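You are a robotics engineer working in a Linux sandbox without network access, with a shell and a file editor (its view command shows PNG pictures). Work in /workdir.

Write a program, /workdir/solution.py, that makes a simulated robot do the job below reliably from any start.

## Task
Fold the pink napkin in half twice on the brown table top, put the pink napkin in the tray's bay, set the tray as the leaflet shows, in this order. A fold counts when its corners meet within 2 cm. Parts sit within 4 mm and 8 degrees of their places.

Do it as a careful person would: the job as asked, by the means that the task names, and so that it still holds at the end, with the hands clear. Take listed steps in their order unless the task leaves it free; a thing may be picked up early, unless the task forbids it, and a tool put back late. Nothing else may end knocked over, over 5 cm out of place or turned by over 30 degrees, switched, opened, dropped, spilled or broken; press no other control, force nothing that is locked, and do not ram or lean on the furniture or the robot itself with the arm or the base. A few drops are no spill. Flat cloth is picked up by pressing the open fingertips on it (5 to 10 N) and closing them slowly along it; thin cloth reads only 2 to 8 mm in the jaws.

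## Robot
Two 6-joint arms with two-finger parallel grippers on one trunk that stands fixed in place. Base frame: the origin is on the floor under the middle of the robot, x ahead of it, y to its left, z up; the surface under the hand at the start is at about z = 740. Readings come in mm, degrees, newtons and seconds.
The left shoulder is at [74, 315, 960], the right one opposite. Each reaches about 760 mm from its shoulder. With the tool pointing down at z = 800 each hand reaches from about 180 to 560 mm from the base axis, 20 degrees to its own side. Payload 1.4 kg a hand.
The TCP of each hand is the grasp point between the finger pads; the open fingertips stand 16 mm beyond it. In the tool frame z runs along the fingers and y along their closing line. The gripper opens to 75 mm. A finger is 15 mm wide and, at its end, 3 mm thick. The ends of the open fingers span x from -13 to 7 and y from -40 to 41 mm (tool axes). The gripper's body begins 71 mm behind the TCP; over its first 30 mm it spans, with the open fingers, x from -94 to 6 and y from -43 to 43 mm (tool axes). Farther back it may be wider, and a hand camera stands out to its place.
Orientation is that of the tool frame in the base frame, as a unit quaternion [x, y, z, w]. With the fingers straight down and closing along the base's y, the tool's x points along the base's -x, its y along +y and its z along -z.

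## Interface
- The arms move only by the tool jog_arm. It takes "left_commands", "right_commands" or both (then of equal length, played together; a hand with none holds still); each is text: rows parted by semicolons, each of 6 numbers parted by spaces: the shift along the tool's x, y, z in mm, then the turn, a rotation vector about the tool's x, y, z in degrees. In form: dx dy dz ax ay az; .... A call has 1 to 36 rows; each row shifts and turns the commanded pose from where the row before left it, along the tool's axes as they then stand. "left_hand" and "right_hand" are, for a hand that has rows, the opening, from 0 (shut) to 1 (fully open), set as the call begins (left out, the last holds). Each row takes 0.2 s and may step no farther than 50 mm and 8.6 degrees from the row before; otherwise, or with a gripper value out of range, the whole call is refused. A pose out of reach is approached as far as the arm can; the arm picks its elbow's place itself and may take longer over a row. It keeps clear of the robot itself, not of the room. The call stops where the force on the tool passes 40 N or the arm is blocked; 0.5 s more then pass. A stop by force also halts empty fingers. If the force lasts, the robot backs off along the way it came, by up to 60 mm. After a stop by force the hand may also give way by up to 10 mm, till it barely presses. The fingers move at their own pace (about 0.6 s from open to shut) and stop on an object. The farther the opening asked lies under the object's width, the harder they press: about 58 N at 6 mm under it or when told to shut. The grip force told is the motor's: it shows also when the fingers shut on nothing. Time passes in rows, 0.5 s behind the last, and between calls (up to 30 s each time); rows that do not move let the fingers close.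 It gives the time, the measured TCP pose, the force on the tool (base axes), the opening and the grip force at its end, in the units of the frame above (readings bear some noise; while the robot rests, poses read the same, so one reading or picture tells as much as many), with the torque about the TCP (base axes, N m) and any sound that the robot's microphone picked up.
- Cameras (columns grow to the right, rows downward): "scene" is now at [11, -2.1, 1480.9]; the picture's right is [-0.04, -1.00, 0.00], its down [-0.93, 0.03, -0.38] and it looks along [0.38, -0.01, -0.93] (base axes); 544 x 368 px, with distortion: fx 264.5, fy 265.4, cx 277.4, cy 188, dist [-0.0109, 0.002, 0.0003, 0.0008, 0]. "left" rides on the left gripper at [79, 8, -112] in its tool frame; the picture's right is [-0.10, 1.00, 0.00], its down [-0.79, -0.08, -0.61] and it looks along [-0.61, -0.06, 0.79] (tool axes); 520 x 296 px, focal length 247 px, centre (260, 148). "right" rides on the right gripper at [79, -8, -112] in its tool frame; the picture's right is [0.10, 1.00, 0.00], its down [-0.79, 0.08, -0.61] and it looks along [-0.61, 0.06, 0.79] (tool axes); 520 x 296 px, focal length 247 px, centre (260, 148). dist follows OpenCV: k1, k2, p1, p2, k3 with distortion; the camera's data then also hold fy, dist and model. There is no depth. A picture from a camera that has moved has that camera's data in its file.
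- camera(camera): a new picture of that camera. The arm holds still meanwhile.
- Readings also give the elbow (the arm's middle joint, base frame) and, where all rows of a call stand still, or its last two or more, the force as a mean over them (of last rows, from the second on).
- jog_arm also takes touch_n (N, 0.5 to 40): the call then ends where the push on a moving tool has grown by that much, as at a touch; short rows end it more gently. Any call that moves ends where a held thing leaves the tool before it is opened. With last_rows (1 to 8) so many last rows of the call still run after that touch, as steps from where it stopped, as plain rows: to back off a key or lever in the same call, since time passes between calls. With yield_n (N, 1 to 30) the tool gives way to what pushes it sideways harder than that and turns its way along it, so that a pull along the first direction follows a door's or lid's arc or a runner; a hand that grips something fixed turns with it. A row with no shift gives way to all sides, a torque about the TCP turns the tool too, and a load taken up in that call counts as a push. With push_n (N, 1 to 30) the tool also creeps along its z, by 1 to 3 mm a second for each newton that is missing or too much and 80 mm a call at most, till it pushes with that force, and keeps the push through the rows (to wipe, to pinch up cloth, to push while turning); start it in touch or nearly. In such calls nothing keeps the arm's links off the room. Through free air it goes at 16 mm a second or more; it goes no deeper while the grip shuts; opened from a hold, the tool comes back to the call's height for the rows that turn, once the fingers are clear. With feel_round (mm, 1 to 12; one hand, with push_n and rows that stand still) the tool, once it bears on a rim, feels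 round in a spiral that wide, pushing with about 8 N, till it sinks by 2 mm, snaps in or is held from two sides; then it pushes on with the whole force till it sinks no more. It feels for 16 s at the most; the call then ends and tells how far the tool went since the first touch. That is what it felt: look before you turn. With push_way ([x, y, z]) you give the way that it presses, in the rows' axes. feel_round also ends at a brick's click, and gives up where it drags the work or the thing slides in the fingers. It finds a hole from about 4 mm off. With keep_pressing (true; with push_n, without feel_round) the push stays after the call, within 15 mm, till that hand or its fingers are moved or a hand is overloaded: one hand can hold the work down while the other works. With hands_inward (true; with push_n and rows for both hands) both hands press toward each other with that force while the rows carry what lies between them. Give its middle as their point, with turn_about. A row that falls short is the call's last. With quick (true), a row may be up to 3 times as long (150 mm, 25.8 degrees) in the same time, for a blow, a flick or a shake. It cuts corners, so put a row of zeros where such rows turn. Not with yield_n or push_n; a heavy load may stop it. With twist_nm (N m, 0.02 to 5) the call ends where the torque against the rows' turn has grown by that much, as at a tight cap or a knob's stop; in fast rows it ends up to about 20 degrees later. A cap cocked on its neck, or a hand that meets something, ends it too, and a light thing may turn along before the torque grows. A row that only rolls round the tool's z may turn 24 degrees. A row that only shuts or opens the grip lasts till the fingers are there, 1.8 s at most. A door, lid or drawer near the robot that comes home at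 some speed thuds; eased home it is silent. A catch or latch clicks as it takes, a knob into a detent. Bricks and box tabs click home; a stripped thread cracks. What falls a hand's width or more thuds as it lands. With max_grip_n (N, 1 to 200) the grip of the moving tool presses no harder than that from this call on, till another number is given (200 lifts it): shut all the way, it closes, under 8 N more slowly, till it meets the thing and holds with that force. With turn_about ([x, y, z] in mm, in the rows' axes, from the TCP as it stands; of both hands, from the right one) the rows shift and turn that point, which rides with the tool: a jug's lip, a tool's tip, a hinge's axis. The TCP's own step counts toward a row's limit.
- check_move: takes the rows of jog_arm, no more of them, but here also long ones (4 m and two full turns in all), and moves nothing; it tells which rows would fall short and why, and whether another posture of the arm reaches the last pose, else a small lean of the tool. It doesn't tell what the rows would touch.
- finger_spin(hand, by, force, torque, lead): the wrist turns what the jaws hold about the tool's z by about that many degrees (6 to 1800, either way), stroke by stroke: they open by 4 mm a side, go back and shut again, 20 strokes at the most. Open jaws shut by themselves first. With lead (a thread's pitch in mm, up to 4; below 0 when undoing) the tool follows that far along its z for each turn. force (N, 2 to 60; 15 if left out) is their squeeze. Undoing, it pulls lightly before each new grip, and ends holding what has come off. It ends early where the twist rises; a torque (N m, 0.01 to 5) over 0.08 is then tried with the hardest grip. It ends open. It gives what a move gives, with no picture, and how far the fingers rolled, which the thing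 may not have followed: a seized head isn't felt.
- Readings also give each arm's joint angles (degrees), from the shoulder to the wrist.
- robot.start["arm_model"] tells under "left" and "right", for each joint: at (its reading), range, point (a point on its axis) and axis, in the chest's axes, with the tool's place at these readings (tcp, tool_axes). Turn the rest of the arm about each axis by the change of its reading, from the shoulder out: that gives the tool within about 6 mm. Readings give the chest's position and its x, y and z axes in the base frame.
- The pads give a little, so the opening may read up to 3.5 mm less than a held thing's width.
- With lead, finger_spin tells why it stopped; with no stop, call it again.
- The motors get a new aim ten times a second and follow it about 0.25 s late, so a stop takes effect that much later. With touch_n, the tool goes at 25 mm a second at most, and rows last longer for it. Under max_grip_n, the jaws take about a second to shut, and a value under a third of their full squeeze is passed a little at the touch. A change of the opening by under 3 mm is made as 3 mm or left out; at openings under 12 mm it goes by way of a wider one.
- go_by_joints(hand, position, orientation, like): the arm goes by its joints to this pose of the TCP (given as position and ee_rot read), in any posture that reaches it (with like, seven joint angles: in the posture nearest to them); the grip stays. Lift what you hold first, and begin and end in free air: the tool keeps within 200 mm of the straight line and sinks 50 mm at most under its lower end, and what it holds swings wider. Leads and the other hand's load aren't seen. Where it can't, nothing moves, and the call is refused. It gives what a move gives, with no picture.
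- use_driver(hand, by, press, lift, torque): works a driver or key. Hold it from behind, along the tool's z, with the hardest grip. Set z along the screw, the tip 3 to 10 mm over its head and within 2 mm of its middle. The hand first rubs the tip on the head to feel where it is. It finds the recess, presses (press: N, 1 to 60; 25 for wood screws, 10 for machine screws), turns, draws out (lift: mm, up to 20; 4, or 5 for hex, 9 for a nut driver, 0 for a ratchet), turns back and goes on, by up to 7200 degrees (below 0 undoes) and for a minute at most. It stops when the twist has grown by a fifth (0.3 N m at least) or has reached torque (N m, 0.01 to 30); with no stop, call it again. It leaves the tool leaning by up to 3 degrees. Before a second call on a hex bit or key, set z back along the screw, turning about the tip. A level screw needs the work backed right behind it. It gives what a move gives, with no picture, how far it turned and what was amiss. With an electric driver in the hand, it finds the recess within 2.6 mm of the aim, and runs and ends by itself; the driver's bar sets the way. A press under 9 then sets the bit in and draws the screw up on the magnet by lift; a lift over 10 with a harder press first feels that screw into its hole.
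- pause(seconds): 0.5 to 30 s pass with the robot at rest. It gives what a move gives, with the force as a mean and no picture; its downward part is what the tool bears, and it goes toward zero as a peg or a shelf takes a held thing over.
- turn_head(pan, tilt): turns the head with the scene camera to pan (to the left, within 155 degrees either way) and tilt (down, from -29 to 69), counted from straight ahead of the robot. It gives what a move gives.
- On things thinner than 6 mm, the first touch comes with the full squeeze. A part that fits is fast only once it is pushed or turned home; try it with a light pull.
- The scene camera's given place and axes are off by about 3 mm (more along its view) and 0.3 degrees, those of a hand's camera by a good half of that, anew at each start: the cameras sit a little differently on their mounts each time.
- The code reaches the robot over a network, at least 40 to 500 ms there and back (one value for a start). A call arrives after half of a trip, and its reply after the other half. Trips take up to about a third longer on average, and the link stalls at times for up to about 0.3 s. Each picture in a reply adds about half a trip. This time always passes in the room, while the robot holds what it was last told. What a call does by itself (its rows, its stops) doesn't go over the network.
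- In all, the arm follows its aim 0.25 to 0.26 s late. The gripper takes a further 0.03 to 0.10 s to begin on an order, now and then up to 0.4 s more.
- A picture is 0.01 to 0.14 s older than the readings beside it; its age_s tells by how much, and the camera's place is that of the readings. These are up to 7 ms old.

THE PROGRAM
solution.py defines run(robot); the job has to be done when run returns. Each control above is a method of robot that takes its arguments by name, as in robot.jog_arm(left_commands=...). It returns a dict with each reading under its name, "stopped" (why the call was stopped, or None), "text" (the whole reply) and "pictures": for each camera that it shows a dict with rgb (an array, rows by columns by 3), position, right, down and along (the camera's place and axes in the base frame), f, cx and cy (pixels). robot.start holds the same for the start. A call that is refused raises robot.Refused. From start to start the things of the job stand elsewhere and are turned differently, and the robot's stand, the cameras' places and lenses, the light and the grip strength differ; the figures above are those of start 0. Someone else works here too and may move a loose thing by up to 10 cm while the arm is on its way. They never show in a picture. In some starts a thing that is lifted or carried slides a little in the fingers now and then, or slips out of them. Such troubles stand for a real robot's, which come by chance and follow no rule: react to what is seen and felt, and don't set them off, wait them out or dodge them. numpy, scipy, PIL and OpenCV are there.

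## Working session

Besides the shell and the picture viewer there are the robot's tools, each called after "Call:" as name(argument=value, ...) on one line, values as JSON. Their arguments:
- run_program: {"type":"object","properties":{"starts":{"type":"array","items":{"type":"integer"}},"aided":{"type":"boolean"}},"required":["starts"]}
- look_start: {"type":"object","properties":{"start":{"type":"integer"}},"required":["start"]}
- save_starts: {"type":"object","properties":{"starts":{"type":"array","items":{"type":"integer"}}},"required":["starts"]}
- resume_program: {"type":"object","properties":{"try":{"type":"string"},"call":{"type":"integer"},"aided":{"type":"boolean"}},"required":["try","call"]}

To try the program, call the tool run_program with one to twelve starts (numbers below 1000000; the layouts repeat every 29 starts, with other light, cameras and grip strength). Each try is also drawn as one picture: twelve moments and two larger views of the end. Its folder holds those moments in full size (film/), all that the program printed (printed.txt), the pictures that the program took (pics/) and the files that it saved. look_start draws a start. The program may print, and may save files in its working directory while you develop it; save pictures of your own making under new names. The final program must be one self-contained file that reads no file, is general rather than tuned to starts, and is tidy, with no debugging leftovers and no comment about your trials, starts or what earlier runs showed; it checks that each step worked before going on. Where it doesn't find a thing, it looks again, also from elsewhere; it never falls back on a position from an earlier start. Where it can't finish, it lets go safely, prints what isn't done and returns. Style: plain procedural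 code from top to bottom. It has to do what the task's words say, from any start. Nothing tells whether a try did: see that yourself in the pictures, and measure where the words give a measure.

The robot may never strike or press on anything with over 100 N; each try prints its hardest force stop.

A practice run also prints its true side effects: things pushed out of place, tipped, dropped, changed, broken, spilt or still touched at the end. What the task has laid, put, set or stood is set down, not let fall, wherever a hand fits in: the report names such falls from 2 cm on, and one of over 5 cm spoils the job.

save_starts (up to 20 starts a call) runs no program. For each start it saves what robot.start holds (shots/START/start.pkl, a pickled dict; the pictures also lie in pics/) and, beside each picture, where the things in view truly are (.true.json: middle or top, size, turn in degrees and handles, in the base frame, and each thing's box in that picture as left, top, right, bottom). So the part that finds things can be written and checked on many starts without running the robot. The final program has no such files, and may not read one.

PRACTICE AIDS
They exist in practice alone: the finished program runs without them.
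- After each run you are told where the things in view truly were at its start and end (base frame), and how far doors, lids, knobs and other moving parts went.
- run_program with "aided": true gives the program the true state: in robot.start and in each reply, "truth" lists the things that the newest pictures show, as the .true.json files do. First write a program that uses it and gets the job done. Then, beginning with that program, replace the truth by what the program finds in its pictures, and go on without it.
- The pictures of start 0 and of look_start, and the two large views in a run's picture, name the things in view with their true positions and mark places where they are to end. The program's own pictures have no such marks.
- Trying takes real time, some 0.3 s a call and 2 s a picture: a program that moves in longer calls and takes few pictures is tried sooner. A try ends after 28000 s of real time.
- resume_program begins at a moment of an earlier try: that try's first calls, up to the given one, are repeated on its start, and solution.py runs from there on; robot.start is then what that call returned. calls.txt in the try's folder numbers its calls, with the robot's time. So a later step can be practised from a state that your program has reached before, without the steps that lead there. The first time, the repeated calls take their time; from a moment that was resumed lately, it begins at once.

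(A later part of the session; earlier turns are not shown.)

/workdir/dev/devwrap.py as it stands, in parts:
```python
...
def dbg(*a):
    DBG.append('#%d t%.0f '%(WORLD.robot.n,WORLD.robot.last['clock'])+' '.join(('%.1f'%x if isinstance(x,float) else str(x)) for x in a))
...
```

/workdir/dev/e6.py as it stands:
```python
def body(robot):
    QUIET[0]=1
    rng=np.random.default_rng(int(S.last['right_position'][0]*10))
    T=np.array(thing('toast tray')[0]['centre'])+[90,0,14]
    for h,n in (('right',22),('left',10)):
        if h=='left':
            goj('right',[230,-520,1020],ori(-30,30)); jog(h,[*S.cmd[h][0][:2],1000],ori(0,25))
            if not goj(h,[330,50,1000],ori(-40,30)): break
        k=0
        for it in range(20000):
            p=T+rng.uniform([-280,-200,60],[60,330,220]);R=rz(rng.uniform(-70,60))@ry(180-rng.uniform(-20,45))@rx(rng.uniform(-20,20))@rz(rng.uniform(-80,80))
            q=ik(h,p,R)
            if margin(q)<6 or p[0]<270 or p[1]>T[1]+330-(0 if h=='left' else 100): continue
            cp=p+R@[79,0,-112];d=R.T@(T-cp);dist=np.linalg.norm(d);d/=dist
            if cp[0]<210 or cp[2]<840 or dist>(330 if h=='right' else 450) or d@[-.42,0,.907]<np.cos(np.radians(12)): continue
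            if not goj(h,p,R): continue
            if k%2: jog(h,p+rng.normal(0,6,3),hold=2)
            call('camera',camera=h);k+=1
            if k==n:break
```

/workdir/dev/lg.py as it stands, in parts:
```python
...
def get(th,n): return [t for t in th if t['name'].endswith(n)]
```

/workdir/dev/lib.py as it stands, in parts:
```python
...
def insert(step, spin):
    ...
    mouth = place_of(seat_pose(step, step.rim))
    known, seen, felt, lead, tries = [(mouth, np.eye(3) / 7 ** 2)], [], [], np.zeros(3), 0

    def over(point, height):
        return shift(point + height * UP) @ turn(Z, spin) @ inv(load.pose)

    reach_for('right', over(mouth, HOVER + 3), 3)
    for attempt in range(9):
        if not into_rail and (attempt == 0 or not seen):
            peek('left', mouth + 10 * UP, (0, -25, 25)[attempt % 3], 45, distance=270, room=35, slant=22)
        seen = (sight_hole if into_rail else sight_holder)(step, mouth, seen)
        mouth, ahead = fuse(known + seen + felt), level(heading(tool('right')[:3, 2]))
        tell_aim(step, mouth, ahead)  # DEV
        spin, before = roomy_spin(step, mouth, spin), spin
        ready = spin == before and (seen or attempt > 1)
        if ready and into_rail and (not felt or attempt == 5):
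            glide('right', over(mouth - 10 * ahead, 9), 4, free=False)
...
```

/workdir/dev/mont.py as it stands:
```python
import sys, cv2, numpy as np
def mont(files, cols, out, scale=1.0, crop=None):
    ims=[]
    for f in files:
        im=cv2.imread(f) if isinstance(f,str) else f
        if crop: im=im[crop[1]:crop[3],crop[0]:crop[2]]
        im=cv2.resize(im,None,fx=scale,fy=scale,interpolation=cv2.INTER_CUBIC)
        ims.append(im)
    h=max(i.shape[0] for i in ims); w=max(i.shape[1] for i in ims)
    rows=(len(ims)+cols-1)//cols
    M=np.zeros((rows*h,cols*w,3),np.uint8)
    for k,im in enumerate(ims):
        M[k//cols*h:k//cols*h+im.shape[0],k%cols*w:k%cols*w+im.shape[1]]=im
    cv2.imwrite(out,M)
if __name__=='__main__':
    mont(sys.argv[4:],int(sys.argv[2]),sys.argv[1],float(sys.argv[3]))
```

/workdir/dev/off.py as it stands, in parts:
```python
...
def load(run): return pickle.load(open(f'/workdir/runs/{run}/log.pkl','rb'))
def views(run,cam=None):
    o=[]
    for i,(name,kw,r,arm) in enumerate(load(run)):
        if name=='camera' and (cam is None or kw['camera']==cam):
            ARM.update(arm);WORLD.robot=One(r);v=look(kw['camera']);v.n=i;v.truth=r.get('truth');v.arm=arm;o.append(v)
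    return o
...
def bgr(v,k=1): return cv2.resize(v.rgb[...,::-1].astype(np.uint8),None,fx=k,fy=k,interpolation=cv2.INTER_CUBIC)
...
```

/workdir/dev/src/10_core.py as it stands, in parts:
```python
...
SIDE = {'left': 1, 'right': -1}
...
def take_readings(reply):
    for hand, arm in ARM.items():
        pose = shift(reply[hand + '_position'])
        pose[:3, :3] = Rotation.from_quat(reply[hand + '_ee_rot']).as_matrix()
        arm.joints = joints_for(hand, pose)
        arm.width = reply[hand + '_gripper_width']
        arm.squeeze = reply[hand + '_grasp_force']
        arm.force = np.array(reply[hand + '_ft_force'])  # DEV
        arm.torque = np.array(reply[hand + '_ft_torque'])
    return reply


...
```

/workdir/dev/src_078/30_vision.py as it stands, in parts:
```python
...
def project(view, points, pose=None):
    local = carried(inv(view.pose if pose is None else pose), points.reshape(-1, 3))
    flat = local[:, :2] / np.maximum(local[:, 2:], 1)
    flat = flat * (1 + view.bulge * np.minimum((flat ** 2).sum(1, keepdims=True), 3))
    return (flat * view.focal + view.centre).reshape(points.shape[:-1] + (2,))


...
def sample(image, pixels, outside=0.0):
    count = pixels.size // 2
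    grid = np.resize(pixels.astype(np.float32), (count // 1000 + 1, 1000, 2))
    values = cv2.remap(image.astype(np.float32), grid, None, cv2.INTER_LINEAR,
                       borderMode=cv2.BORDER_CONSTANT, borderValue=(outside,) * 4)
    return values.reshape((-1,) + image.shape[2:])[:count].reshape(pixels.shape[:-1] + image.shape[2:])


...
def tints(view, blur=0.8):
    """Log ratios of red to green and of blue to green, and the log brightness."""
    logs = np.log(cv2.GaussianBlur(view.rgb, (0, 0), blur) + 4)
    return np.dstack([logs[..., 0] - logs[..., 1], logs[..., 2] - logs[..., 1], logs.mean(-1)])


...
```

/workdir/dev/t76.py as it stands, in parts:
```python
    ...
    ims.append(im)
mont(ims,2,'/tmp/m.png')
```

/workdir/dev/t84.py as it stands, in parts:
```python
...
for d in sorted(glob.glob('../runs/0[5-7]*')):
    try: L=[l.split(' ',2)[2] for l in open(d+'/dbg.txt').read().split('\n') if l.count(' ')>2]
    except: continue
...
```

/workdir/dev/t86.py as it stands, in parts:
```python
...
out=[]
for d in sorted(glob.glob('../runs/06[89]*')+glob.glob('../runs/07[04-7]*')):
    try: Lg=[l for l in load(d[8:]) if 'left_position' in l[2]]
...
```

View /workdir/runs/078_start440/film.png

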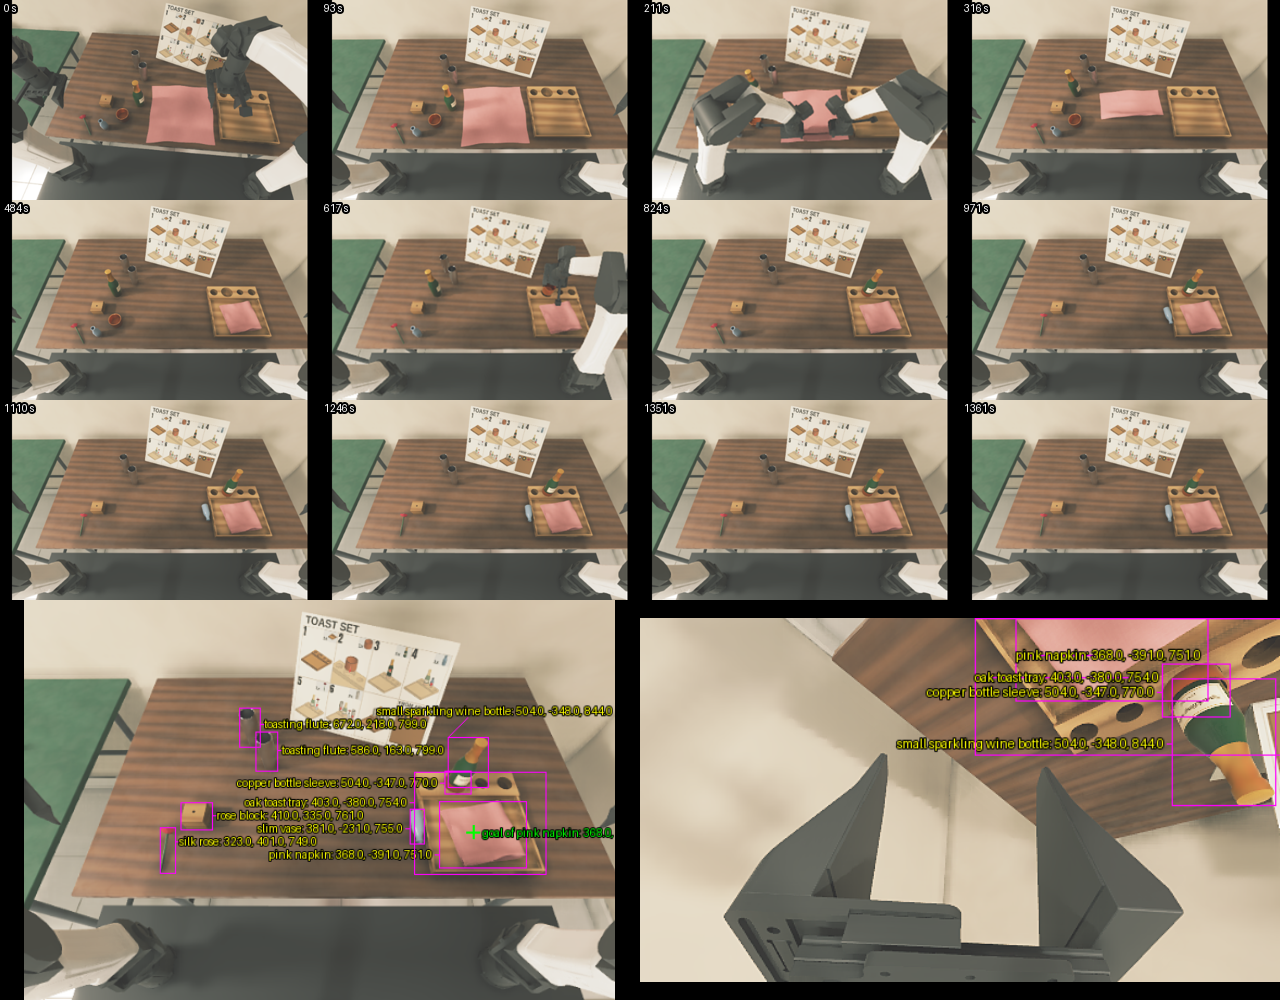

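```bash
cd /workdir/dev; cat > t88.py <<'E'
from off import *
import glob,re
for d in sorted(glob.glob('../runs/06[89]*')+glob.glob('../runs/07*')):
    try: txt=open(d+'/dbg.txt').read()
    except: continue
    ms=re.findall(r'#(\d+) t(\d+) MISHAP (the \w+ has slipped out|stopped in row \d+ \(\w+ hand\): the held thing left)',txt)
    if not ms: continue
    Lg=[l for l in load(d[8:]) if 'refused' not in l[2]]
    for n,t,_ in ms:
        n=int(n);arm=Lg[n][3];hs=[h for h in SIDE if arm[h].load]
        if not hs: continue
        h=hs[0];k=arm[h].load.kind;g=[int(x) for x in re.findall(r'#\d+ t(\d+) gripped',txt) if int(x)<=int(t)][-1]
        p=np.array(Lg[n][2][h+'_position']);tray=[x for l in Lg[:n] for x in l[2].get('truth') or [] if x['name'].endswith('toast tray')][-1]['centre']
        later=[l for l in Lg[n+1:n+14] if l[0]=='camera' and l[1]['camera']=='scene']
        T=[x for x in later[0][2].get('truth') or [] if x['name'].endswith(k)] if later else []
        if not T: print(d[8:],k,'not seen');continue
        x=min(T,key=lambda x:norm(np.subtract(x['centre'],p)[:2])-100*(x['tilt']>30))
        print(d[8:],h,k,'after %ds'%(int(t)-g),'hand rel tray',(p-[*tray[:2],740]).astype(int),'fell rel tray',(np.array(x['centre'])-[*tray[:2],740]).astype(int),'tilt',x['tilt'],'yaw',x['yaw'])
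E
python3 t88.py
```

```text
068_start155 left flute after 12s hand rel tray [150 777 145] fell rel tray [ 84 692  22] tilt 86 yaw -50.0
068_start155 left vase after 7s hand rel tray [  6 515 102] fell rel tray [  7 474  16] tilt 91 yaw 154.0
069_start0 right flute after 10s hand rel tray [  3 255 147] fell rel tray [ 13 278  59] tilt 0 yaw 30.0
069_start12 right sleeve after 7s hand rel tray [  7 167 106] fell rel tray [ 13 227  22] tilt 0 yaw -41.0
069_start12 right sleeve after 3s hand rel tray [ 15 227  65] fell rel tray [ 15 229  22] tilt 0 yaw -38.0
069_start155 right flute after 9s hand rel tray [-48 231 127] fell rel tray [ 32 220  22] tilt 87 yaw -79.0
069_start160 right sleeve after 6s hand rel tray [ 47 278  97] fell rel tray [ 40 267  22] tilt 0 yaw -54.0
069_start18 left rose after 8s hand rel tray [-77 384  38] fell rel tray [-41 407   9] tilt 83 yaw 55.0
069_start4 left sleeve after 10s hand rel tray [-54 269  47] fell rel tray [-84 288  22] tilt 0 yaw -101.0
069_start4 left sleeve after 11s hand rel tray [-55 274  50] fell rel tray [-84 288  22] tilt 0 yaw -101.0
069_start4 right bottle after 3s hand rel tray [-85 284 199] fell rel tray [-107  259   92] tilt 0 yaw -129.0
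070_start190 left bottle after 8s hand rel tray [217 524 220] fell rel tray [223 572  92] tilt 0 yaw 17.0
078_start438 left sleeve after 8s hand rel tray [-52 842 157] fell rel tray [-54 868  22] tilt 0 yaw 61.0
078_start438 right flute after 15s hand rel tray [106 100 101] fell rel tray [183 211  22] tilt 87 yaw -128.0
078_start438 left flute after 5s hand rel tray [ 14 522  81] fell rel tray [117 485  22] tilt 87 yaw 22.0
078_start440 right vase after 6s hand rel tray [ -6 165 137] fell rel tray [-36 153  15] tilt 92 yaw 103.0
078_start440 left vase after 8s hand rel tray [-20 198  59] fell rel tray [-22 149  15] tilt 92 yaw 93.0
```

```bash
cd /workdir/dev; cat > t89.py <<'E'
from off import *
# t89.py run from to cols [scale]: all pictures between two calls
run,a,b,c=sys.argv[1],int(sys.argv[2]),int(sys.argv[3]),int(sys.argv[4]);ims=[]
for v in views(run):
    if a<=v.n<=b:
        im=np.zeros((368,544,3),np.uint8);x=bgr(v,1);im[:x.shape[0],:x.shape[1]]=x
        cv2.putText(im,'%d %s'%(v.n,v.camera),(2,14),0,.5,(0,255,0),1);ims.append(im)
mont(ims,c,'/tmp/m.png')
E
python3 t89.py 078_start438 763 778 3
```

```text
(no output)
```

View /tmp/m.png

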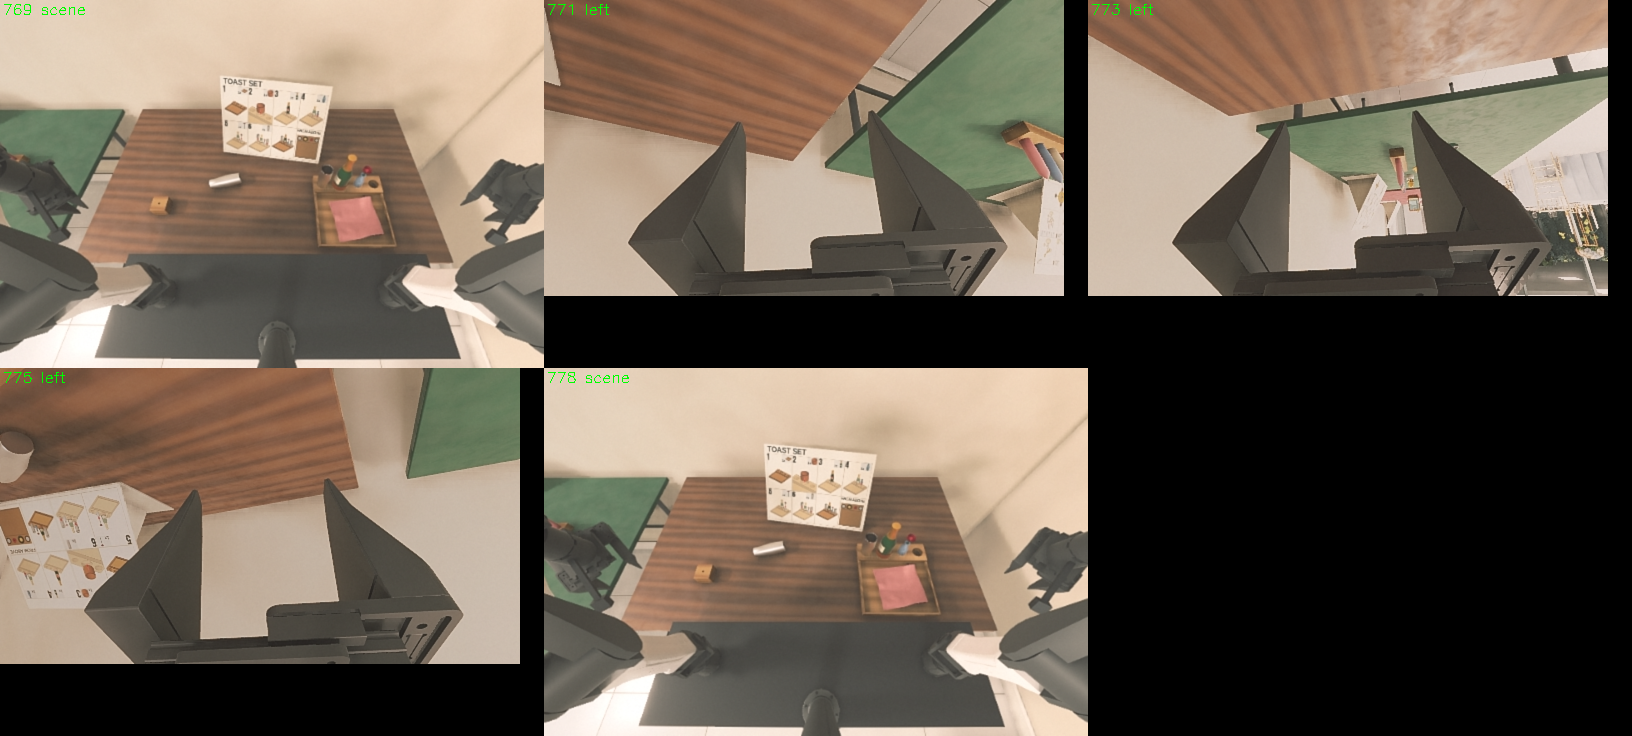

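```bash
cd /workdir/dev; cat src/30_vision.py | sed -n 1,110p; cat > t90.py <<'E'
from off import *
import glob,re
# tints of lying flutes in all recorded views
for run in ('068_start155','069_start155','078_start438'):
  for v in views(run):
    for t in v.truth or []:
        if t['name'].endswith('flute') and t['tilt']>60 and v.camera=='scene':
            c=np.array(t['centre']);T=tints(v);px=project(v,c+np.array(list(product((-10,0,10),(-10,0,10),(0,)))))[None]
            w=project(v,c+np.array([[-60,60,-22],[60,60,-22],[-60,-60,-22],[60,-60,-22]]))[None]
            d=sample(T,px)[0]-np.median(sample(T,w)[0],0)
            print(run,v.n,c,t['yaw'],np.round(100*np.median(d,0)),np.round(100*d.std(0)),np.median(sample(v.rgb,px)[0],0))
E
python3 t90.py
```

```text
# ---------------------------------------------------------------- pictures

def camera_pose(view, errors):
    return true_pose(view.camera, view.joints, errors) @ shift(errors[9:]) @ view.mount


def project(view, points, pose=None):
    local = carried(inv(view.pose if pose is None else pose), points.reshape(-1, 3))
    flat = local[:, :2] / np.maximum(local[:, 2:], 1)
    flat = flat * (1 + view.bulge * np.minimum((flat ** 2).sum(1, keepdims=True), 3))
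    return (flat * view.focal + view.centre).reshape(points.shape[:-1] + (2,))


def on_plane(view, pixels, height, pose=None):
    """Where the rays of these pixels meet a level plane."""
    pose = view.pose if pose is None else pose
    flat = (pixels - view.centre) / view.focal
    flat = flat / (1 + view.bulge * (flat ** 2).sum(-1, keepdims=True))
    rays = flat @ pose[:3, :2].T + pose[:3, 2]
    return place_of(pose) + rays * (height - pose[2, 3]) / np.minimum(rays[..., 2:], -0.02)


def sample(image, pixels, outside=0.0):
    count = pixels.size // 2
    grid = np.resize(pixels.astype(np.float32), (count // 1000 + 1, 1000, 2))
    values = cv2.remap(image.astype(np.float32), grid, None, cv2.INTER_LINEAR,
                       borderMode=cv2.BORDER_CONSTANT, borderValue=(outside,) * 4)
    return values.reshape((-1,) + image.shape[2:])[:count].reshape(pixels.shape[:-1] + image.shape[2:])


def covered(view, point_sets, grow=0):
    """The mask of the convex hulls of these point sets."""
    mask = np.zeros(view.rgb.shape[:2], np.uint8)
    for points in point_sets:
        pixels = np.clip(project(view, points), -3000, 3000).round().astype(np.int32)
        cv2.fillConvexPoly(mask, cv2.convexHull(pixels), 1)
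    return cv2.dilate(mask, np.ones((2 * grow + 1,) * 2, np.uint8)) > 0


def look(camera):
    """A picture with its camera's true pose and a mask of what the own fingers hide."""
    raw = WORLD.robot.camera(camera=camera)['pictures'][camera]
    pose = shift(raw['position'])
    pose[:3, :3] = np.transpose([raw['right'], raw['down'], raw['along']])
    view = Record(camera=camera, rgb=np.asarray(raw['rgb'], np.float32), pose=pose,
                  focal=np.array([raw['f'], raw.get('fy', raw['f'])]),
                  centre=np.array([raw['cx'], raw['cy']]), bulge=raw.get('dist', [0])[0])
    view.hidden = np.zeros(view.rgb.shape[:2], bool)
    if camera in ARM:
        arm = ARM[camera]
        view.joints, view.mount = arm.joints, inv(chain(camera, arm.joints)[-1]) @ pose
        view.pose = camera_pose(view, arm.errors)
        fingers = [finger_points(arm.width, side) for side in (1, -1)]
        pieces = [points[abs(points[:, 2] - z) < 7] for points in fingers for z in FINGER[1:, 0] + 6]
        pieces.append(np.array(list(product((-88, 8), (-50, 50), (-62, -90)))))
        view.hidden = covered(view, [carried(tool(camera), points) for points in pieces], 5)
    for hand in set(SIDE) - {camera}:
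        points, radii = body_points(hand, tool(hand), ARM[hand].width)
        depths = carried(inv(view.pose), points)[:, 2]
        mask = view.hidden.astype(np.uint8)
        for pixel, radius, depth in zip(project(view, points), radii + 7, depths):
            if depth > 40:
                cv2.circle(mask, tuple(int(v) for v in pixel), int(radius * view.focal[0] / depth), 1, -1)
        view.hidden = mask > 0
    return view


def find_edges(view, image, pixels, normals, reach, blocked=None, rising=None):
    """Along each normal, where the image rises most steeply, and by how much a pixel.

    In an image of several planes any change counts, except at the pixels marked as rising.
    """
    steps = np.arange(-reach - 0.5, reach + 0.51, 0.25)
    spots = pixels[:, None] + steps[:, None] * normals[:, None]
    values = sample(image, spots)
    slopes = values[:, 4:] - values[:, :-4]
    if image.ndim == 3:
        slopes = np.where(rising[:, None], slopes.sum(-1), norm(slopes, axis=-1))
    best = slopes.argmax(1)
    good = sample(view.hidden if blocked is None else blocked, spots, 1.0).max(1) == 0
    good &= (best > 0) & (best < slopes.shape[1] - 1)
    return pixels + steps[2:-2][best, None] * normals, slopes.max(1) * good


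def tints(view, blur=0.8):
    """Log ratios of red to green and of blue to green, and the log brightness."""
    logs = np.log(cv2.GaussianBlur(view.rgb, (0, 0), blur) + 4)
    return np.dstack([logs[..., 0] - logs[..., 1], logs[..., 2] - logs[..., 1], logs.mean(-1)])


# ---------------------------------------------------------------- the napkin's outline

def true_tints(view):
    """Tints against the robot's own grey, which fills the foot of every picture."""
    colours = tints(view)
    return np.moveaxis(colours - np.median(colours[-30:, 200:320], (0, 1)), -1, 0)


def napkin_mask(view):
    red, blue, bright = true_tints(view)
    pink = (red + blue > 0.14) & (blue > -0.07) & (red > 0.07) & (red < 0.62) & (bright > 0.2) & ~view.hidden
    pink = cv2.morphologyEx(pink.astype(np.uint8), cv2.MORPH_OPEN, np.ones((3, 3)))
    count, labels, stats, _ = cv2.connectedComponentsWithStats(pink, connectivity=4)
    sizes = stats[1:, cv2.CC_STAT_AREA]
    return np.isin(labels, 1 + np.flatnonzero(sizes > max(150, 0.08 * sizes.max(initial=0))))


def napkin_edge(view):
    """Pixels along the napkin's outline, in order. Seen from the head, the arms may cross it."""
068_start155 68 [534. 267. 762.] -50.0 [-7.  4. 47.] [ 3.  4. 15.] [216.9 200.8 183.4]
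068_start155 77 [534. 267. 762.] -50.0 [-7.  4. 47.] [ 3.  4. 15.] [214.6 200.3 180.3]
068_start155 93 [534. 267. 762.] -50.0 [-8.  3. 47.] [ 3.  4. 15.] [215.7 200.6 182.7]
068_start155 102 [534. 267. 762.] -50.0 [-8.  5. 47.] [ 3.  4. 15.] [216.6 201.6 182.5]
068_start155 130 [534. 267. 762.] -50.0 [-8.  4. 47.] [ 3.  4. 16.] [214.6 199.9 181.8]
068_start155 161 [534. 267. 762.] -50.0 [-7.  4. 47.] [ 3.  3. 15.] [215.8 200.7 182.4]
068_start155 162 [534. 267. 762.] -50.0 [-8.  4. 48.] [ 3.  4. 15.] [217.2 202.8 183.6]
068_start155 171 [534. 267. 762.] -50.0 [ 4. -0. 35.] [ 2.  1. 18.] [107.1 107.3 100.8]
068_start155 188 [534. 267. 762.] -50.0 [-9.  4. 47.] [ 3.  4. 15.] [213.5 199.4 181.1]
068_start155 189 [534. 267. 762.] -50.0 [-8.  4. 48.] [ 3.  3. 15.] [217.2 202.2 184.1]
068_start155 200 [534. 267. 762.] -50.0 [ 4. -2. 52.] [ 1.  1. 15.] [157.6 152.2 138.5]
068_start155 216 [534. 267. 762.] -50.0 [-8.  4. 49.] [ 3.  4. 15.] [216.4 201.4 183.2]
068_start155 221 [534. 267. 762.] -50.0 [-7.  5. 48.] [ 3.  4. 16.] [217.3 201.7 185.1]
068_start155 232 [534. 267. 762.] -50.0 [-7.  5. 49.] [ 3.  3. 15.] [216.5 200.6 182.9]
068_start155 233 [534. 267. 762.] -50.0 [-7.  4. 49.] [ 3.  3. 15.] [217.5 201.8 183.8]
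068_start155 238 [534. 267. 762.] -50.0 [-9.  5. 48.] [ 3.  4. 15.] [216.1 201.3 183.3]
068_start155 251 [534. 267. 762.] -50.0 [-8.  4. 48.] [ 3.  4. 15.] [213.8 199.4 179.6]
068_start155 260 [534. 267. 762.] -50.0 [-8.  3. 48.] [ 3.  4. 15.] [215.2 199.6 181.5]
068_start155 266 [534. 267. 762.] -50.0 [-9.  4. 48.] [ 3.  3. 15.] [216.9 200.8 184.1]
068_start155 277 [534. 267. 762.] -50.0 [-7.  5. 48.] [ 3.  3. 15.] [215.5 200.2 182. ]
068_start155 278 [534. 267. 762.] -50.0 [-8.  3. 48.] [ 3.  4. 15.] [215.8 200.8 181.4]
068_start155 281 [534. 267. 762.] -50.0 [-9.  4. 48.] [ 3.  3. 15.] [216.3 200.4 181.4]
068_start155 297 [534. 267. 762.] -50.0 [-8.  5. 47.] [ 3.  4. 15.] [216.2 201.1 182.9]
068_start155 316 [534. 267. 762.] -50.0 [-8.  3. 49.] [ 3.  4. 15.] [216.5 201.6 183.4]
068_start155 317 [534. 267. 762.] -50.0 [-8.  6. 49.] [ 3.  4. 15.] [217.  203.1 185.6]
068_start155 326 [534. 267. 762.] -50.0 [ 3.  0. 56.] [0. 0. 4.] [151.5 145.5 136.5]
068_start155 339 [534. 267. 762.] -50.0 [ 2.  1. 47.] [1. 0. 3.] [156.2 150.3 140.8]
069_start155 808 [ 482. -205.  762.] -79.0 [-12.   8.  59.] [ 3.  3. 14.] [194.  178.7 158.7]
069_start155 823 [ 482. -205.  762.] -79.0 [-13.   8.  59.] [ 3.  3. 14.] [192.5 176.7 157.9]
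069_start155 851 [ 373. -170.  762.] -138.0 [-8.  5. 60.] [1. 1. 3.] [185.  170.2 151. ]
069_start155 860 [ 373. -170.  762.] -138.0 [-8.  6. 62.] [1. 1. 3.] [186.9 170.5 151.4]
069_start155 868 [ 373. -170.  762.] -138.0 [-8.  5. 62.] [1. 1. 3.] [186.7 171.  151.2]
069_start155 883 [ 373. -170.  762.] -138.0 [-9.  5. 62.] [1. 1. 3.] [186.  171.4 152.2]
078_start438 649 [534. -66. 762.] -128.0 [-6.  3. 53.] [ 1.  1. 14.] [193.2 168.7 144.1]
078_start438 658 [534. -66. 762.] -128.0 [-7.  3. 54.] [ 1.  1. 15.] [194.7 170.3 145.3]
078_start438 680 [375. -32. 762.] 68.0 [-6.  1. 73.] [1. 1. 8.] [199.8 175.  148.8]
078_start438 769 [468. 208. 762.] 22.0 [-17.  15.  70.] [ 2.  3. 22.] [229.2 213.8 201.7]
078_start438 778 [468. 208. 762.] 22.0 [-17.  15.  70.] [ 3.  2. 22.] [228.  213.4 201. ]
078_start438 780 [468. 208. 762.] 22.0 [-17.  15.  70.] [ 3.  2. 22.] [228.7 213.4 200.9]
078_start438 789 [468. 208. 762.] 22.0 [-17.  15.  69.] [ 2.  2. 22.] [229.9 215.2 201.8]
078_start438 791 [468. 208. 762.] 22.0 [-17.  15.  70.] [ 3.  2. 22.] [229.6 214.3 201.4]
078_start438 792 [468. 208. 762.] 22.0 [-17.  15.  70.] [ 2.  2. 22.] [228.3 212.7 200.7]
```

```bash
cd /workdir/dev; f(){ echo == $1; awk -F'[# ]' -v a=$2 -v b=$3 '$2>=a && $2<=b' ../runs/078_start$1/dbg.txt | grep -v -E "rock|slide|run up|AIM" | cut -c1-190; }; f 447 415 500; f 444 470 505; f 458 570 605; f 468 545 610; f 452 40 80
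```

```text
== 447
#419 t876 confirm 0.82 [9.  2.2 0.7]
#425 t885 STOPPED stopped in row 5 (left hand): the arm was blocked (hand on something outside); the commanded pose is now the measured one {}
#425 t885 MISHAP stopped in row 5 (left hand): the arm was blocked (hand on something outside); the commanded pose is now the measured one
#432 t899 survey lost ro 0.51/inf
#440 t917 7 bl 67/0 !!9 | fl 78/51 7 | fl 75/63 7 | ro_ 70/54 !!12
#441 t917 plan left rose h56 p98 w29 613,285 to 381,-22 room 12
#447 t929 confirm 0.82 [ 9.2 -4.5  1.1]
#451 t936 STOPPED stopped in row 2 (left hand): the arm was blocked (hand on something outside); the commanded pose is now the measured one {}
#451 t936 MISHAP stopped in row 2 (left hand): the arm was blocked (hand on something outside); the commanded pose is now the measured one
#458 t949 survey lost fl 0.70/0.70 fl 0.74/0.74 ro 0.49/inf
#478 t992 7 bl 67/0 !!9 | fl 80/39 8 | fl 73/38 7 | ro_ 52/40 !!10
#479 t992 plan left rose h56 p98 w18 620,285 to 381,-22 room 9
#485 t1022 confirm 0.70 [ 3.2 -4.7  0.7]
#497 t1038   lags [-0.2  1.1  1.8  2.4  3.1  5.4]
#499 t1042 gripped 4.1 of 5.4
== 444
#471 t858   lags [3.  4.6 5.8 4.4 4.9 5.3 6.5 9. ]
#471 t858 D low 19[1,-4]
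#476 t864 left vase 0.88 0,-2,2 true 3,5,0 t0
#476 t864 CHECKPOINT 7
#479 t869 plan left rose h69 p68 w29 507,413 to 374,-204 room 13
#481 t874 confirm 0.22 [0. 0. 0.]
#481 t874 MISHAP the rose is not where it was
#488 t886 survey lost ro 0.00/inf
#496 t900 7 bl 70/0 5 | fl 82/49 5 | fl 77/42 8 | ro_ 62/51 7
#497 t900 plan left rose h69 p68 w29 416,443 to 374,-204 room 10
#499 t907 confirm 0.77 [ 1.6 -1.6 -0.7]
== 458
#574 t1204 left rose 0.76 0,0,0 true -8,8,0 t83
#577 t1210 plan right rose h106 p55 w54 387,-178 to 507,-471 room 17
#579 t1214 confirm 0.10 [0. 0. 0.]
#579 t1214 MISHAP the rose is not where it was
#586 t1226 survey lost ro 0.03/inf
#594 t1247 7 bl 79/0 2 | fl 89/40 0 | fl 81/38 !!112 | ro_ 76/73 8
#595 t1247 plan right rose h59 p83 w29 394,-150 to 320,-239 room 17
#597 t1255 confirm 0.73 [-1.   0.6  0.2]
#600 t1262 gripped 4.4 of 5.4
#603 t1269   load 0.63 1 [ 1.4 -2.4 -0.5] tilt [-0.3 82.3]
== 468
#546 t1237   load 0.49 6 [ 0.2 -2.  -0.3] tilt [-30.1  58.6]
#549 t1244   lags [-1.7  3.6]
#554 t1251 left rose 0.66 -3,-2,1 true 4,3,0 t83
#557 t1259 plan right rose h106 p55 w54 368,-29 to 604,-364 room 18
#559 t1266 confirm 0.00 [0. 0. 0.]
#559 t1266 MISHAP the rose is not where it was
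#566 t1283 survey lost ro 0.04/inf
#574 t1306 7 bl 70/0 !!15 | fl 82/57 5 | fl 77/53 4 | ro_ 75/75 2
#575 t1306 plan right rose h59 p83 w29 436,-80 to 410,-124 room 17
#577 t1315 confirm 0.78 [-0.3  0.3 -0.1]
#585 t1328   lags [-0.4  0.7 -1.2  0.6  1.3  3.5]
#587 t1333 gripped 4.4 of 5.4
#590 t1339   load 0.70 1 [-0.9  2.1 -0.9] tilt [-29.5  59.3]
#596 t1348   lags [0.5 0.6 1.8 4.1 6.3]
#601 t1356 left rose 0.86 -1,0,0 true -1,-3,0 t83
#604 t1365 plan right rose h106 p55 w54 357,-33 to 604,-364 room 17
#606 t1372 confirm 0.68 [ 2.4 -4.   0.3]
== 452
#46 t134 cal right 7 [ 0.1 -1.2  2.4 -1.7 -0.5 -1.5  5.4  4.8  0.3 -4.3 -1.   1.9] miss 0.43
#46 t134 CHECKPOINT 0
#49 t143 plan left rose h67 p83 w29 254,86 to 354,359 room 9
#51 t157 confirm 0.16 [0. 0. 0.]
#51 t157 MISHAP the rose is not where it was
#58 t176 survey lost ro 0.33/inf
#66 t202 7 bo 47/45 4 | sl 68/30 5 | va 69/70 5 | bl 75/0 !!12 | fl 71/37 !!11 | fl 67/40 !!10 | ro_ 47/42 2
#67 t202 plan left rose h59 p83 w29 272,57 to 240,357 room 13
#70 t217 confirm 0.65 [-7.3  3.8 -0. ]
#77 t229   lags [-2.5 -1.1 -1.2 -0.1  2.3]
#79 t233 gripped 4.5 of 5.4
```

```bash
cd /workdir/dev; wc -l src/*.py; cat build.sh; cat exp.sh; cat src/10_core.py
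```

```text
   297 src/10_core.py
   209 src/20_plan.py
   195 src/30_vision.py
   123 src/34_find.py
   110 src/36_things.py
   196 src/38_survey.py
   452 src/40_napkin.py
   484 src/50_parts.py
   130 src/60_main.py
  2196 total
#!/bin/bash
# build.sh            -> final
# [CK="glob of checkpoints"] build.sh dev [exp]  -> with the logging wrapper (and an experiment)
cd /workdir/dev
cat src/*.py > lib.py
if [ "$1" = dev ]; then shift
  { cat lib.py; echo "CK=["; if [ -n "$CK" ]; then (cd ../runs; for f in $CK; do echo "'$(base64 -w0 $f)',"; done); fi; echo "]"; cat devwrap.py "$@"; } > ../solution.py
else grep -v '# DEV$' lib.py > ../solution.py; fi
python3 -m py_compile ../solution.py
#!/bin/bash
# exp.sh "ck glob" script "python lines"
cd /workdir/dev; echo "$3" > params.py; CK="$1" ./build.sh dev $2 params.py
"""Fold the napkin twice, lay it in the tray's bay, then set the tray as the leaflet shows.

Lengths are in mm and angles in degrees. A pose is a 4 x 4 matrix in the base frame.
"""
from itertools import product
from types import SimpleNamespace as Record

import cv2
import numpy as np
from numpy.linalg import inv, norm
from scipy.ndimage import gaussian_filter1d, map_coordinates, maximum_filter1d
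from scipy.optimize import least_squares
from scipy.spatial.transform import Rotation

TABLE = 740.0
SIDE = {'left': 1, 'right': -1}
OTHER = {'left': 'right', 'right': 'left'}
X, Y, Z = 0, 1, 2
UP = np.array([0.0, 0.0, 1.0])
JAWS = 75.0
FINGERTIP = np.array([0.0, 0.0, 16.0])
CAMERA = np.array([79.0, 0.0, -112.0])
JOINT_STIFFNESS = np.array([1.4, 1.4, 1.4, 0.19, 0.19, 0.19])  # N m a degree
JOINT_RANGE = np.array([[-148, 173], [-88, 118], [22, 175], [-88, 88], [2, 178], [-118, 118]])

ARM = {}
WORLD = Record(things=[], wood={}, bay_top=20.0, surveyed=False, turns_due=1)


class Mishap(Exception):
    """A step has gone wrong."""


class Crowded(Mishap):
    """A step cannot be planned for lack of room."""


# ---------------------------------------------------------------- poses

def shift(by):
    by = np.asarray(by, float)
    pose = np.zeros(by.shape[:-1] + (4, 4)) + np.eye(4)
    pose[..., :3, 3] = by
    return pose


def turn(axis, angle):
    angle = np.radians(angle)
    i, j = (axis + 1) % 3, (axis + 2) % 3
    pose = np.zeros(np.shape(angle) + (4, 4)) + np.eye(4)
    pose[..., i, i] = pose[..., j, j] = np.cos(angle)
    pose[..., j, i] = np.sin(angle)
    pose[..., i, j] = -np.sin(angle)
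    return pose


def step_pose(step):
    """The pose of a shift and a rotation vector."""
    pose = shift(step[..., :3])
    pose[..., :3, :3] = Rotation.from_rotvec(np.radians(step[..., 3:])).as_matrix()
    return pose


def pose_step(pose):
    return np.r_[pose[:3, 3], np.degrees(Rotation.from_matrix(pose[:3, :3]).as_rotvec())]


def tool_pose(point, yaw, pitch, roll=0.0):
    """Fingers down, then swung forward by pitch toward the heading yaw."""
    return shift(point) @ turn(Z, yaw) @ turn(Y, 180 - np.asarray(pitch)) @ turn(Z, roll)


def place_of(pose):
    return pose[..., :3, 3]


def carried(pose, points):
    return points @ np.swapaxes(pose[..., :3, :3], -1, -2) + pose[..., None, :3, 3]


def raised(pose, height):
    return shift(height * UP) @ pose


def heading(vector):
    return np.degrees(np.arctan2(vector[..., 1], vector[..., 0]))


def level(angle):
    angle = np.radians(angle)
    return np.stack([np.cos(angle), np.sin(angle), 0 * angle], -1)


def unit(vector):
    return vector / (norm(vector, axis=-1, keepdims=True) + 1e-9)


def line(start, end, pace=28.0, count=None):
    """Poses from start (left out) to end, pace mm or a fifth as many degrees apart."""
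    step = pose_step(inv(start) @ end)
    count = count or int(max(norm(step[:3]), 5 * norm(step[3:])) / pace) + 1
    return start @ step_pose(np.outer(np.arange(1, count + 1) / count, step))


def lines(poses, pace=28.0):
    return np.concatenate([line(a, b, pace) for a, b in zip(poses, poses[1:])])


# ---------------------------------------------------------------- kinematics

def root(hand):
    return np.array([60.0, 300.0 * SIDE[hand], 960.0])


def chain(hand, joints):
    """Poses of elbow, wrist, knuckle and tool."""
    side, q = SIDE[hand], np.moveaxis(joints, -1, 0)
    shoulder = shift(root(hand)) @ turn(Z, -side * q[0]) @ shift([20, 0, 0])
    elbow = shoulder @ turn(Y, q[1]) @ shift([0, 0, 264])
    wrist = elbow @ turn(Y, q[2] - 90) @ shift([245, 0, 60])
    knuckle = wrist @ turn(Y, q[3]) @ shift([74, 0, 0])
    flange = knuckle @ turn(Z, side * (q[4] - 90)) @ turn(X, -side * q[5])
    return elbow, wrist, knuckle, flange @ shift([166.3, 0, -44]) @ turn(Y, 90)


def joints_for(hand, pose):
    """Joint angles of a tool pose; out of reach, the elbow's angle leaves its range."""
    side = SIDE[hand]
    knuckle = place_of(pose @ shift([-44, 0, -166.3])) - root(hand)
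    yaw = heading(knuckle)
    flange = turn(Z, -yaw) @ pose @ turn(Y, -90)
    swing = np.degrees(np.arcsin(np.clip(flange[..., 1, 0], -1, 1)))
    dip = np.arctan2(-flange[..., 2, 0], flange[..., 0, 0])
    roll = np.degrees(np.arctan2(-flange[..., 1, 2], flange[..., 1, 1]))
    out = norm(knuckle[..., :2], axis=-1) - 20 - 74 * np.cos(dip)
    up = knuckle[..., 2] + 74 * np.sin(dip)
    upper, fore, span = 264.0, np.hypot(245, 60), np.hypot(out, up)
    lift = np.arccos(np.clip((upper ** 2 + span ** 2 - fore ** 2) / (2 * upper * span), -1, 1))
    bend = np.arccos(np.clip((span ** 2 - upper ** 2 - fore ** 2) / (2 * upper * fore), -1, 1))
    shoulder = np.degrees(np.arctan2(out, up) - lift)
    elbow = np.degrees(bend + np.arctan2(60, 245))
    wrist = np.degrees(dip) - shoulder - elbow + 90
    return np.stack([-side * yaw, shoulder, elbow, wrist, 90 + side * swing, -side * roll], -1)


def motor_angles(hand, pose):
    """What the motors read when the tool truly has this pose."""
    errors = ARM[hand].errors
    return joints_for(hand, shift(-errors[6:9]) @ pose) - errors[:6]


def true_pose(hand, joints, errors):
    return shift(errors[6:9]) @ chain(hand, joints + errors[:6])[-1]


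def leeway(hand, pose):
    """The least angle that a joint has left to its limit."""
    joints = motor_angles(hand, pose)
    return np.minimum(joints - JOINT_RANGE[:, 0], JOINT_RANGE[:, 1] - joints).min(-1)


def bearing(hand, point):
    return heading(np.asarray(point) - root(hand))


def tool(hand):
    return true_pose(hand, ARM[hand].joints, ARM[hand].errors)


# ---------------------------------------------------------------- motion

def start_arms(reply):
    """errors: joint offsets, shift of the arm's root and shift of its camera on the mount.

    goal is the pose last wanted, and aim the pose commanded for it. The joints trail that by sag,
    and by play against their way. push is the force that the hand is to exert.
    """
    for hand in SIDE:
        ARM[hand] = Record(errors=np.zeros(12), sag=np.zeros(6), way=np.zeros(6), push=np.zeros(3),
                           load=None, play=np.array([0.25, 0.7, 0.5, 0.45, 0.45, 0.3]))
    take_readings(reply)
    for hand, arm in ARM.items():
        arm.aim = arm.goal = chain(hand, arm.joints)[-1]


def take_readings(reply):
    for hand, arm in ARM.items():
        pose = shift(reply[hand + '_position'])
        pose[:3, :3] = Rotation.from_quat(reply[hand + '_ee_rot']).as_matrix()
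        arm.joints = joints_for(hand, pose)
        arm.width = reply[hand + '_gripper_width']
        arm.squeeze = reply[hand + '_grasp_force']
        arm.force = np.array(reply[hand + '_ft_force'])  # DEV
        arm.torque = np.array(reply[hand + '_ft_torque'])
    return reply


def jog(rows, **options):
    for hand, steps in rows.items():
        options[hand + '_commands'] = ';'.join(' '.join('%.3f' % v for v in row) for row in steps)
    return take_readings(WORLD.robot.jog_arm(**options))


def lead_for(hand, joints, force):
    """How far the soft joints must be led for the load's foot or the fingertips to push with this force."""
    end = ARM[hand].load.pose if ARM[hand].load else shift(FINGERTIP)
    places = place_of(chain(hand, joints + 0.01 * np.eye(7, 6))[-1] @ end)
    return (places[:6] - places[6]) @ force / np.radians(10) / JOINT_STIFFNESS


def rows_for(hand, poses, onward):
    """Rows that take the tool through these poses, leading each joint by what it trails.

    The way of each joint counts from where it is or, going onward, from its last goal.
    """
    arm, rows = ARM[hand], []
    before = motor_angles(hand, arm.goal) if onward else arm.joints
    arm.goal = poses[-1]
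    for joints in motor_angles(hand, poses):
        arm.way = np.where(abs(joints - before) > 0.03, np.sign(joints - before), arm.way)
        lead = arm.sag + arm.play * arm.way + lead_for(hand, joints, arm.push)
        step = pose_step(inv(arm.aim) @ chain(hand, joints + lead)[-1])
        step = (step / max(1, norm(step[:3]) / 49, norm(step[3:]) / 8.4)).round(3)
        arm.aim = arm.aim @ step_pose(step)
        rows.append(step)
        before = joints
    return rows


def follow(paths, free=True, onward=False, **options):
    """Play a path for each hand. In free air, learn how far the joints trail."""
    count = max(len(path) for path in paths.values()) + 1
    paths = {hand: np.array(path)[np.minimum(np.arange(count), len(path) - 1)]
             for hand, path in paths.items()}
    for part in np.array_split(np.arange(count), (count + 35) // 36):
        reply = jog({hand: rows_for(hand, path[part], onward) for hand, path in paths.items()}, **options)
        short = 'out of reach' in reply['text']
        for hand in paths:
            arm = ARM[hand]
            if reply['stopped']:
                arm.aim = chain(hand, arm.joints)[-1]
            elif short:
                dbg('SHORT', [l for l in reply['text'].split('\n') if 'out of reach' in l])  # DEV
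                renew_aim(hand)
        for arm in ARM.values():
            if arm.load and (not holds_load(arm) or 'left the tool' in (reply['stopped'] or '')):
                raise Mishap('the %s has slipped out' % arm.load.kind)
        if reply['stopped'] and free:
            raise Mishap(reply['stopped'])
        if reply['stopped'] or short:
            return False
    for hand, path in paths.items():
        arm = ARM[hand]
        miss = np.clip(motor_angles(hand, path[-1]) - arm.joints, -2, 2) * free
        arm.sag = np.clip(arm.sag + 0.8 * miss, -5, 5)
        arm.play = np.clip(arm.play + 0.2 * np.clip(miss, -0.5, 0.5) * arm.way, 0.1, 1.3)
    return True


def holds_load(arm):
    return arm.width > max(1.5, 0.4 * arm.load.width)


def settle(goals, within=1.0):
    """Correct the hands until they read their goals."""
    for _ in range(4):
        misses = {hand: pose_step(inv(goal) @ tool(hand)) for hand, goal in goals.items()}
        off = {hand: [goals[hand]] for hand, miss in misses.items()
               if max(norm(miss[:3]), 2.5 * norm(miss[3:])) > within}
        if not off or not follow(off):
            return


def glide(hand, goal, pace=28.0, within=None, **options):
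    """Go straight to a pose."""
    done = follow({hand: line(tool(hand), goal, pace)}, **options)
    if done and within:
        settle({hand: goal}, within)
    return done


def open_to(hand, width, rows=3, **options):
    jog({hand: np.zeros((rows, 6))}, **{hand + '_hand': float(np.clip(width / JAWS, 0, 1))}, **options)


def renew_aim(hand):
    """Calls that press or stop change the commanded pose; set it anew, in free air."""
    arm = ARM[hand]
    aim = chain(hand, arm.joints)[-1]
    try:
        take_readings(WORLD.robot.go_by_joints(
            hand=hand, position=place_of(aim).tolist(), like=np.insert(arm.joints, 2, 0).tolist(),
            orientation=Rotation.from_matrix(aim[:3, :3]).as_quat().tolist()))
    except WORLD.robot.Refused:
        return
    arm.aim, arm.sag = aim, np.zeros(6)
```

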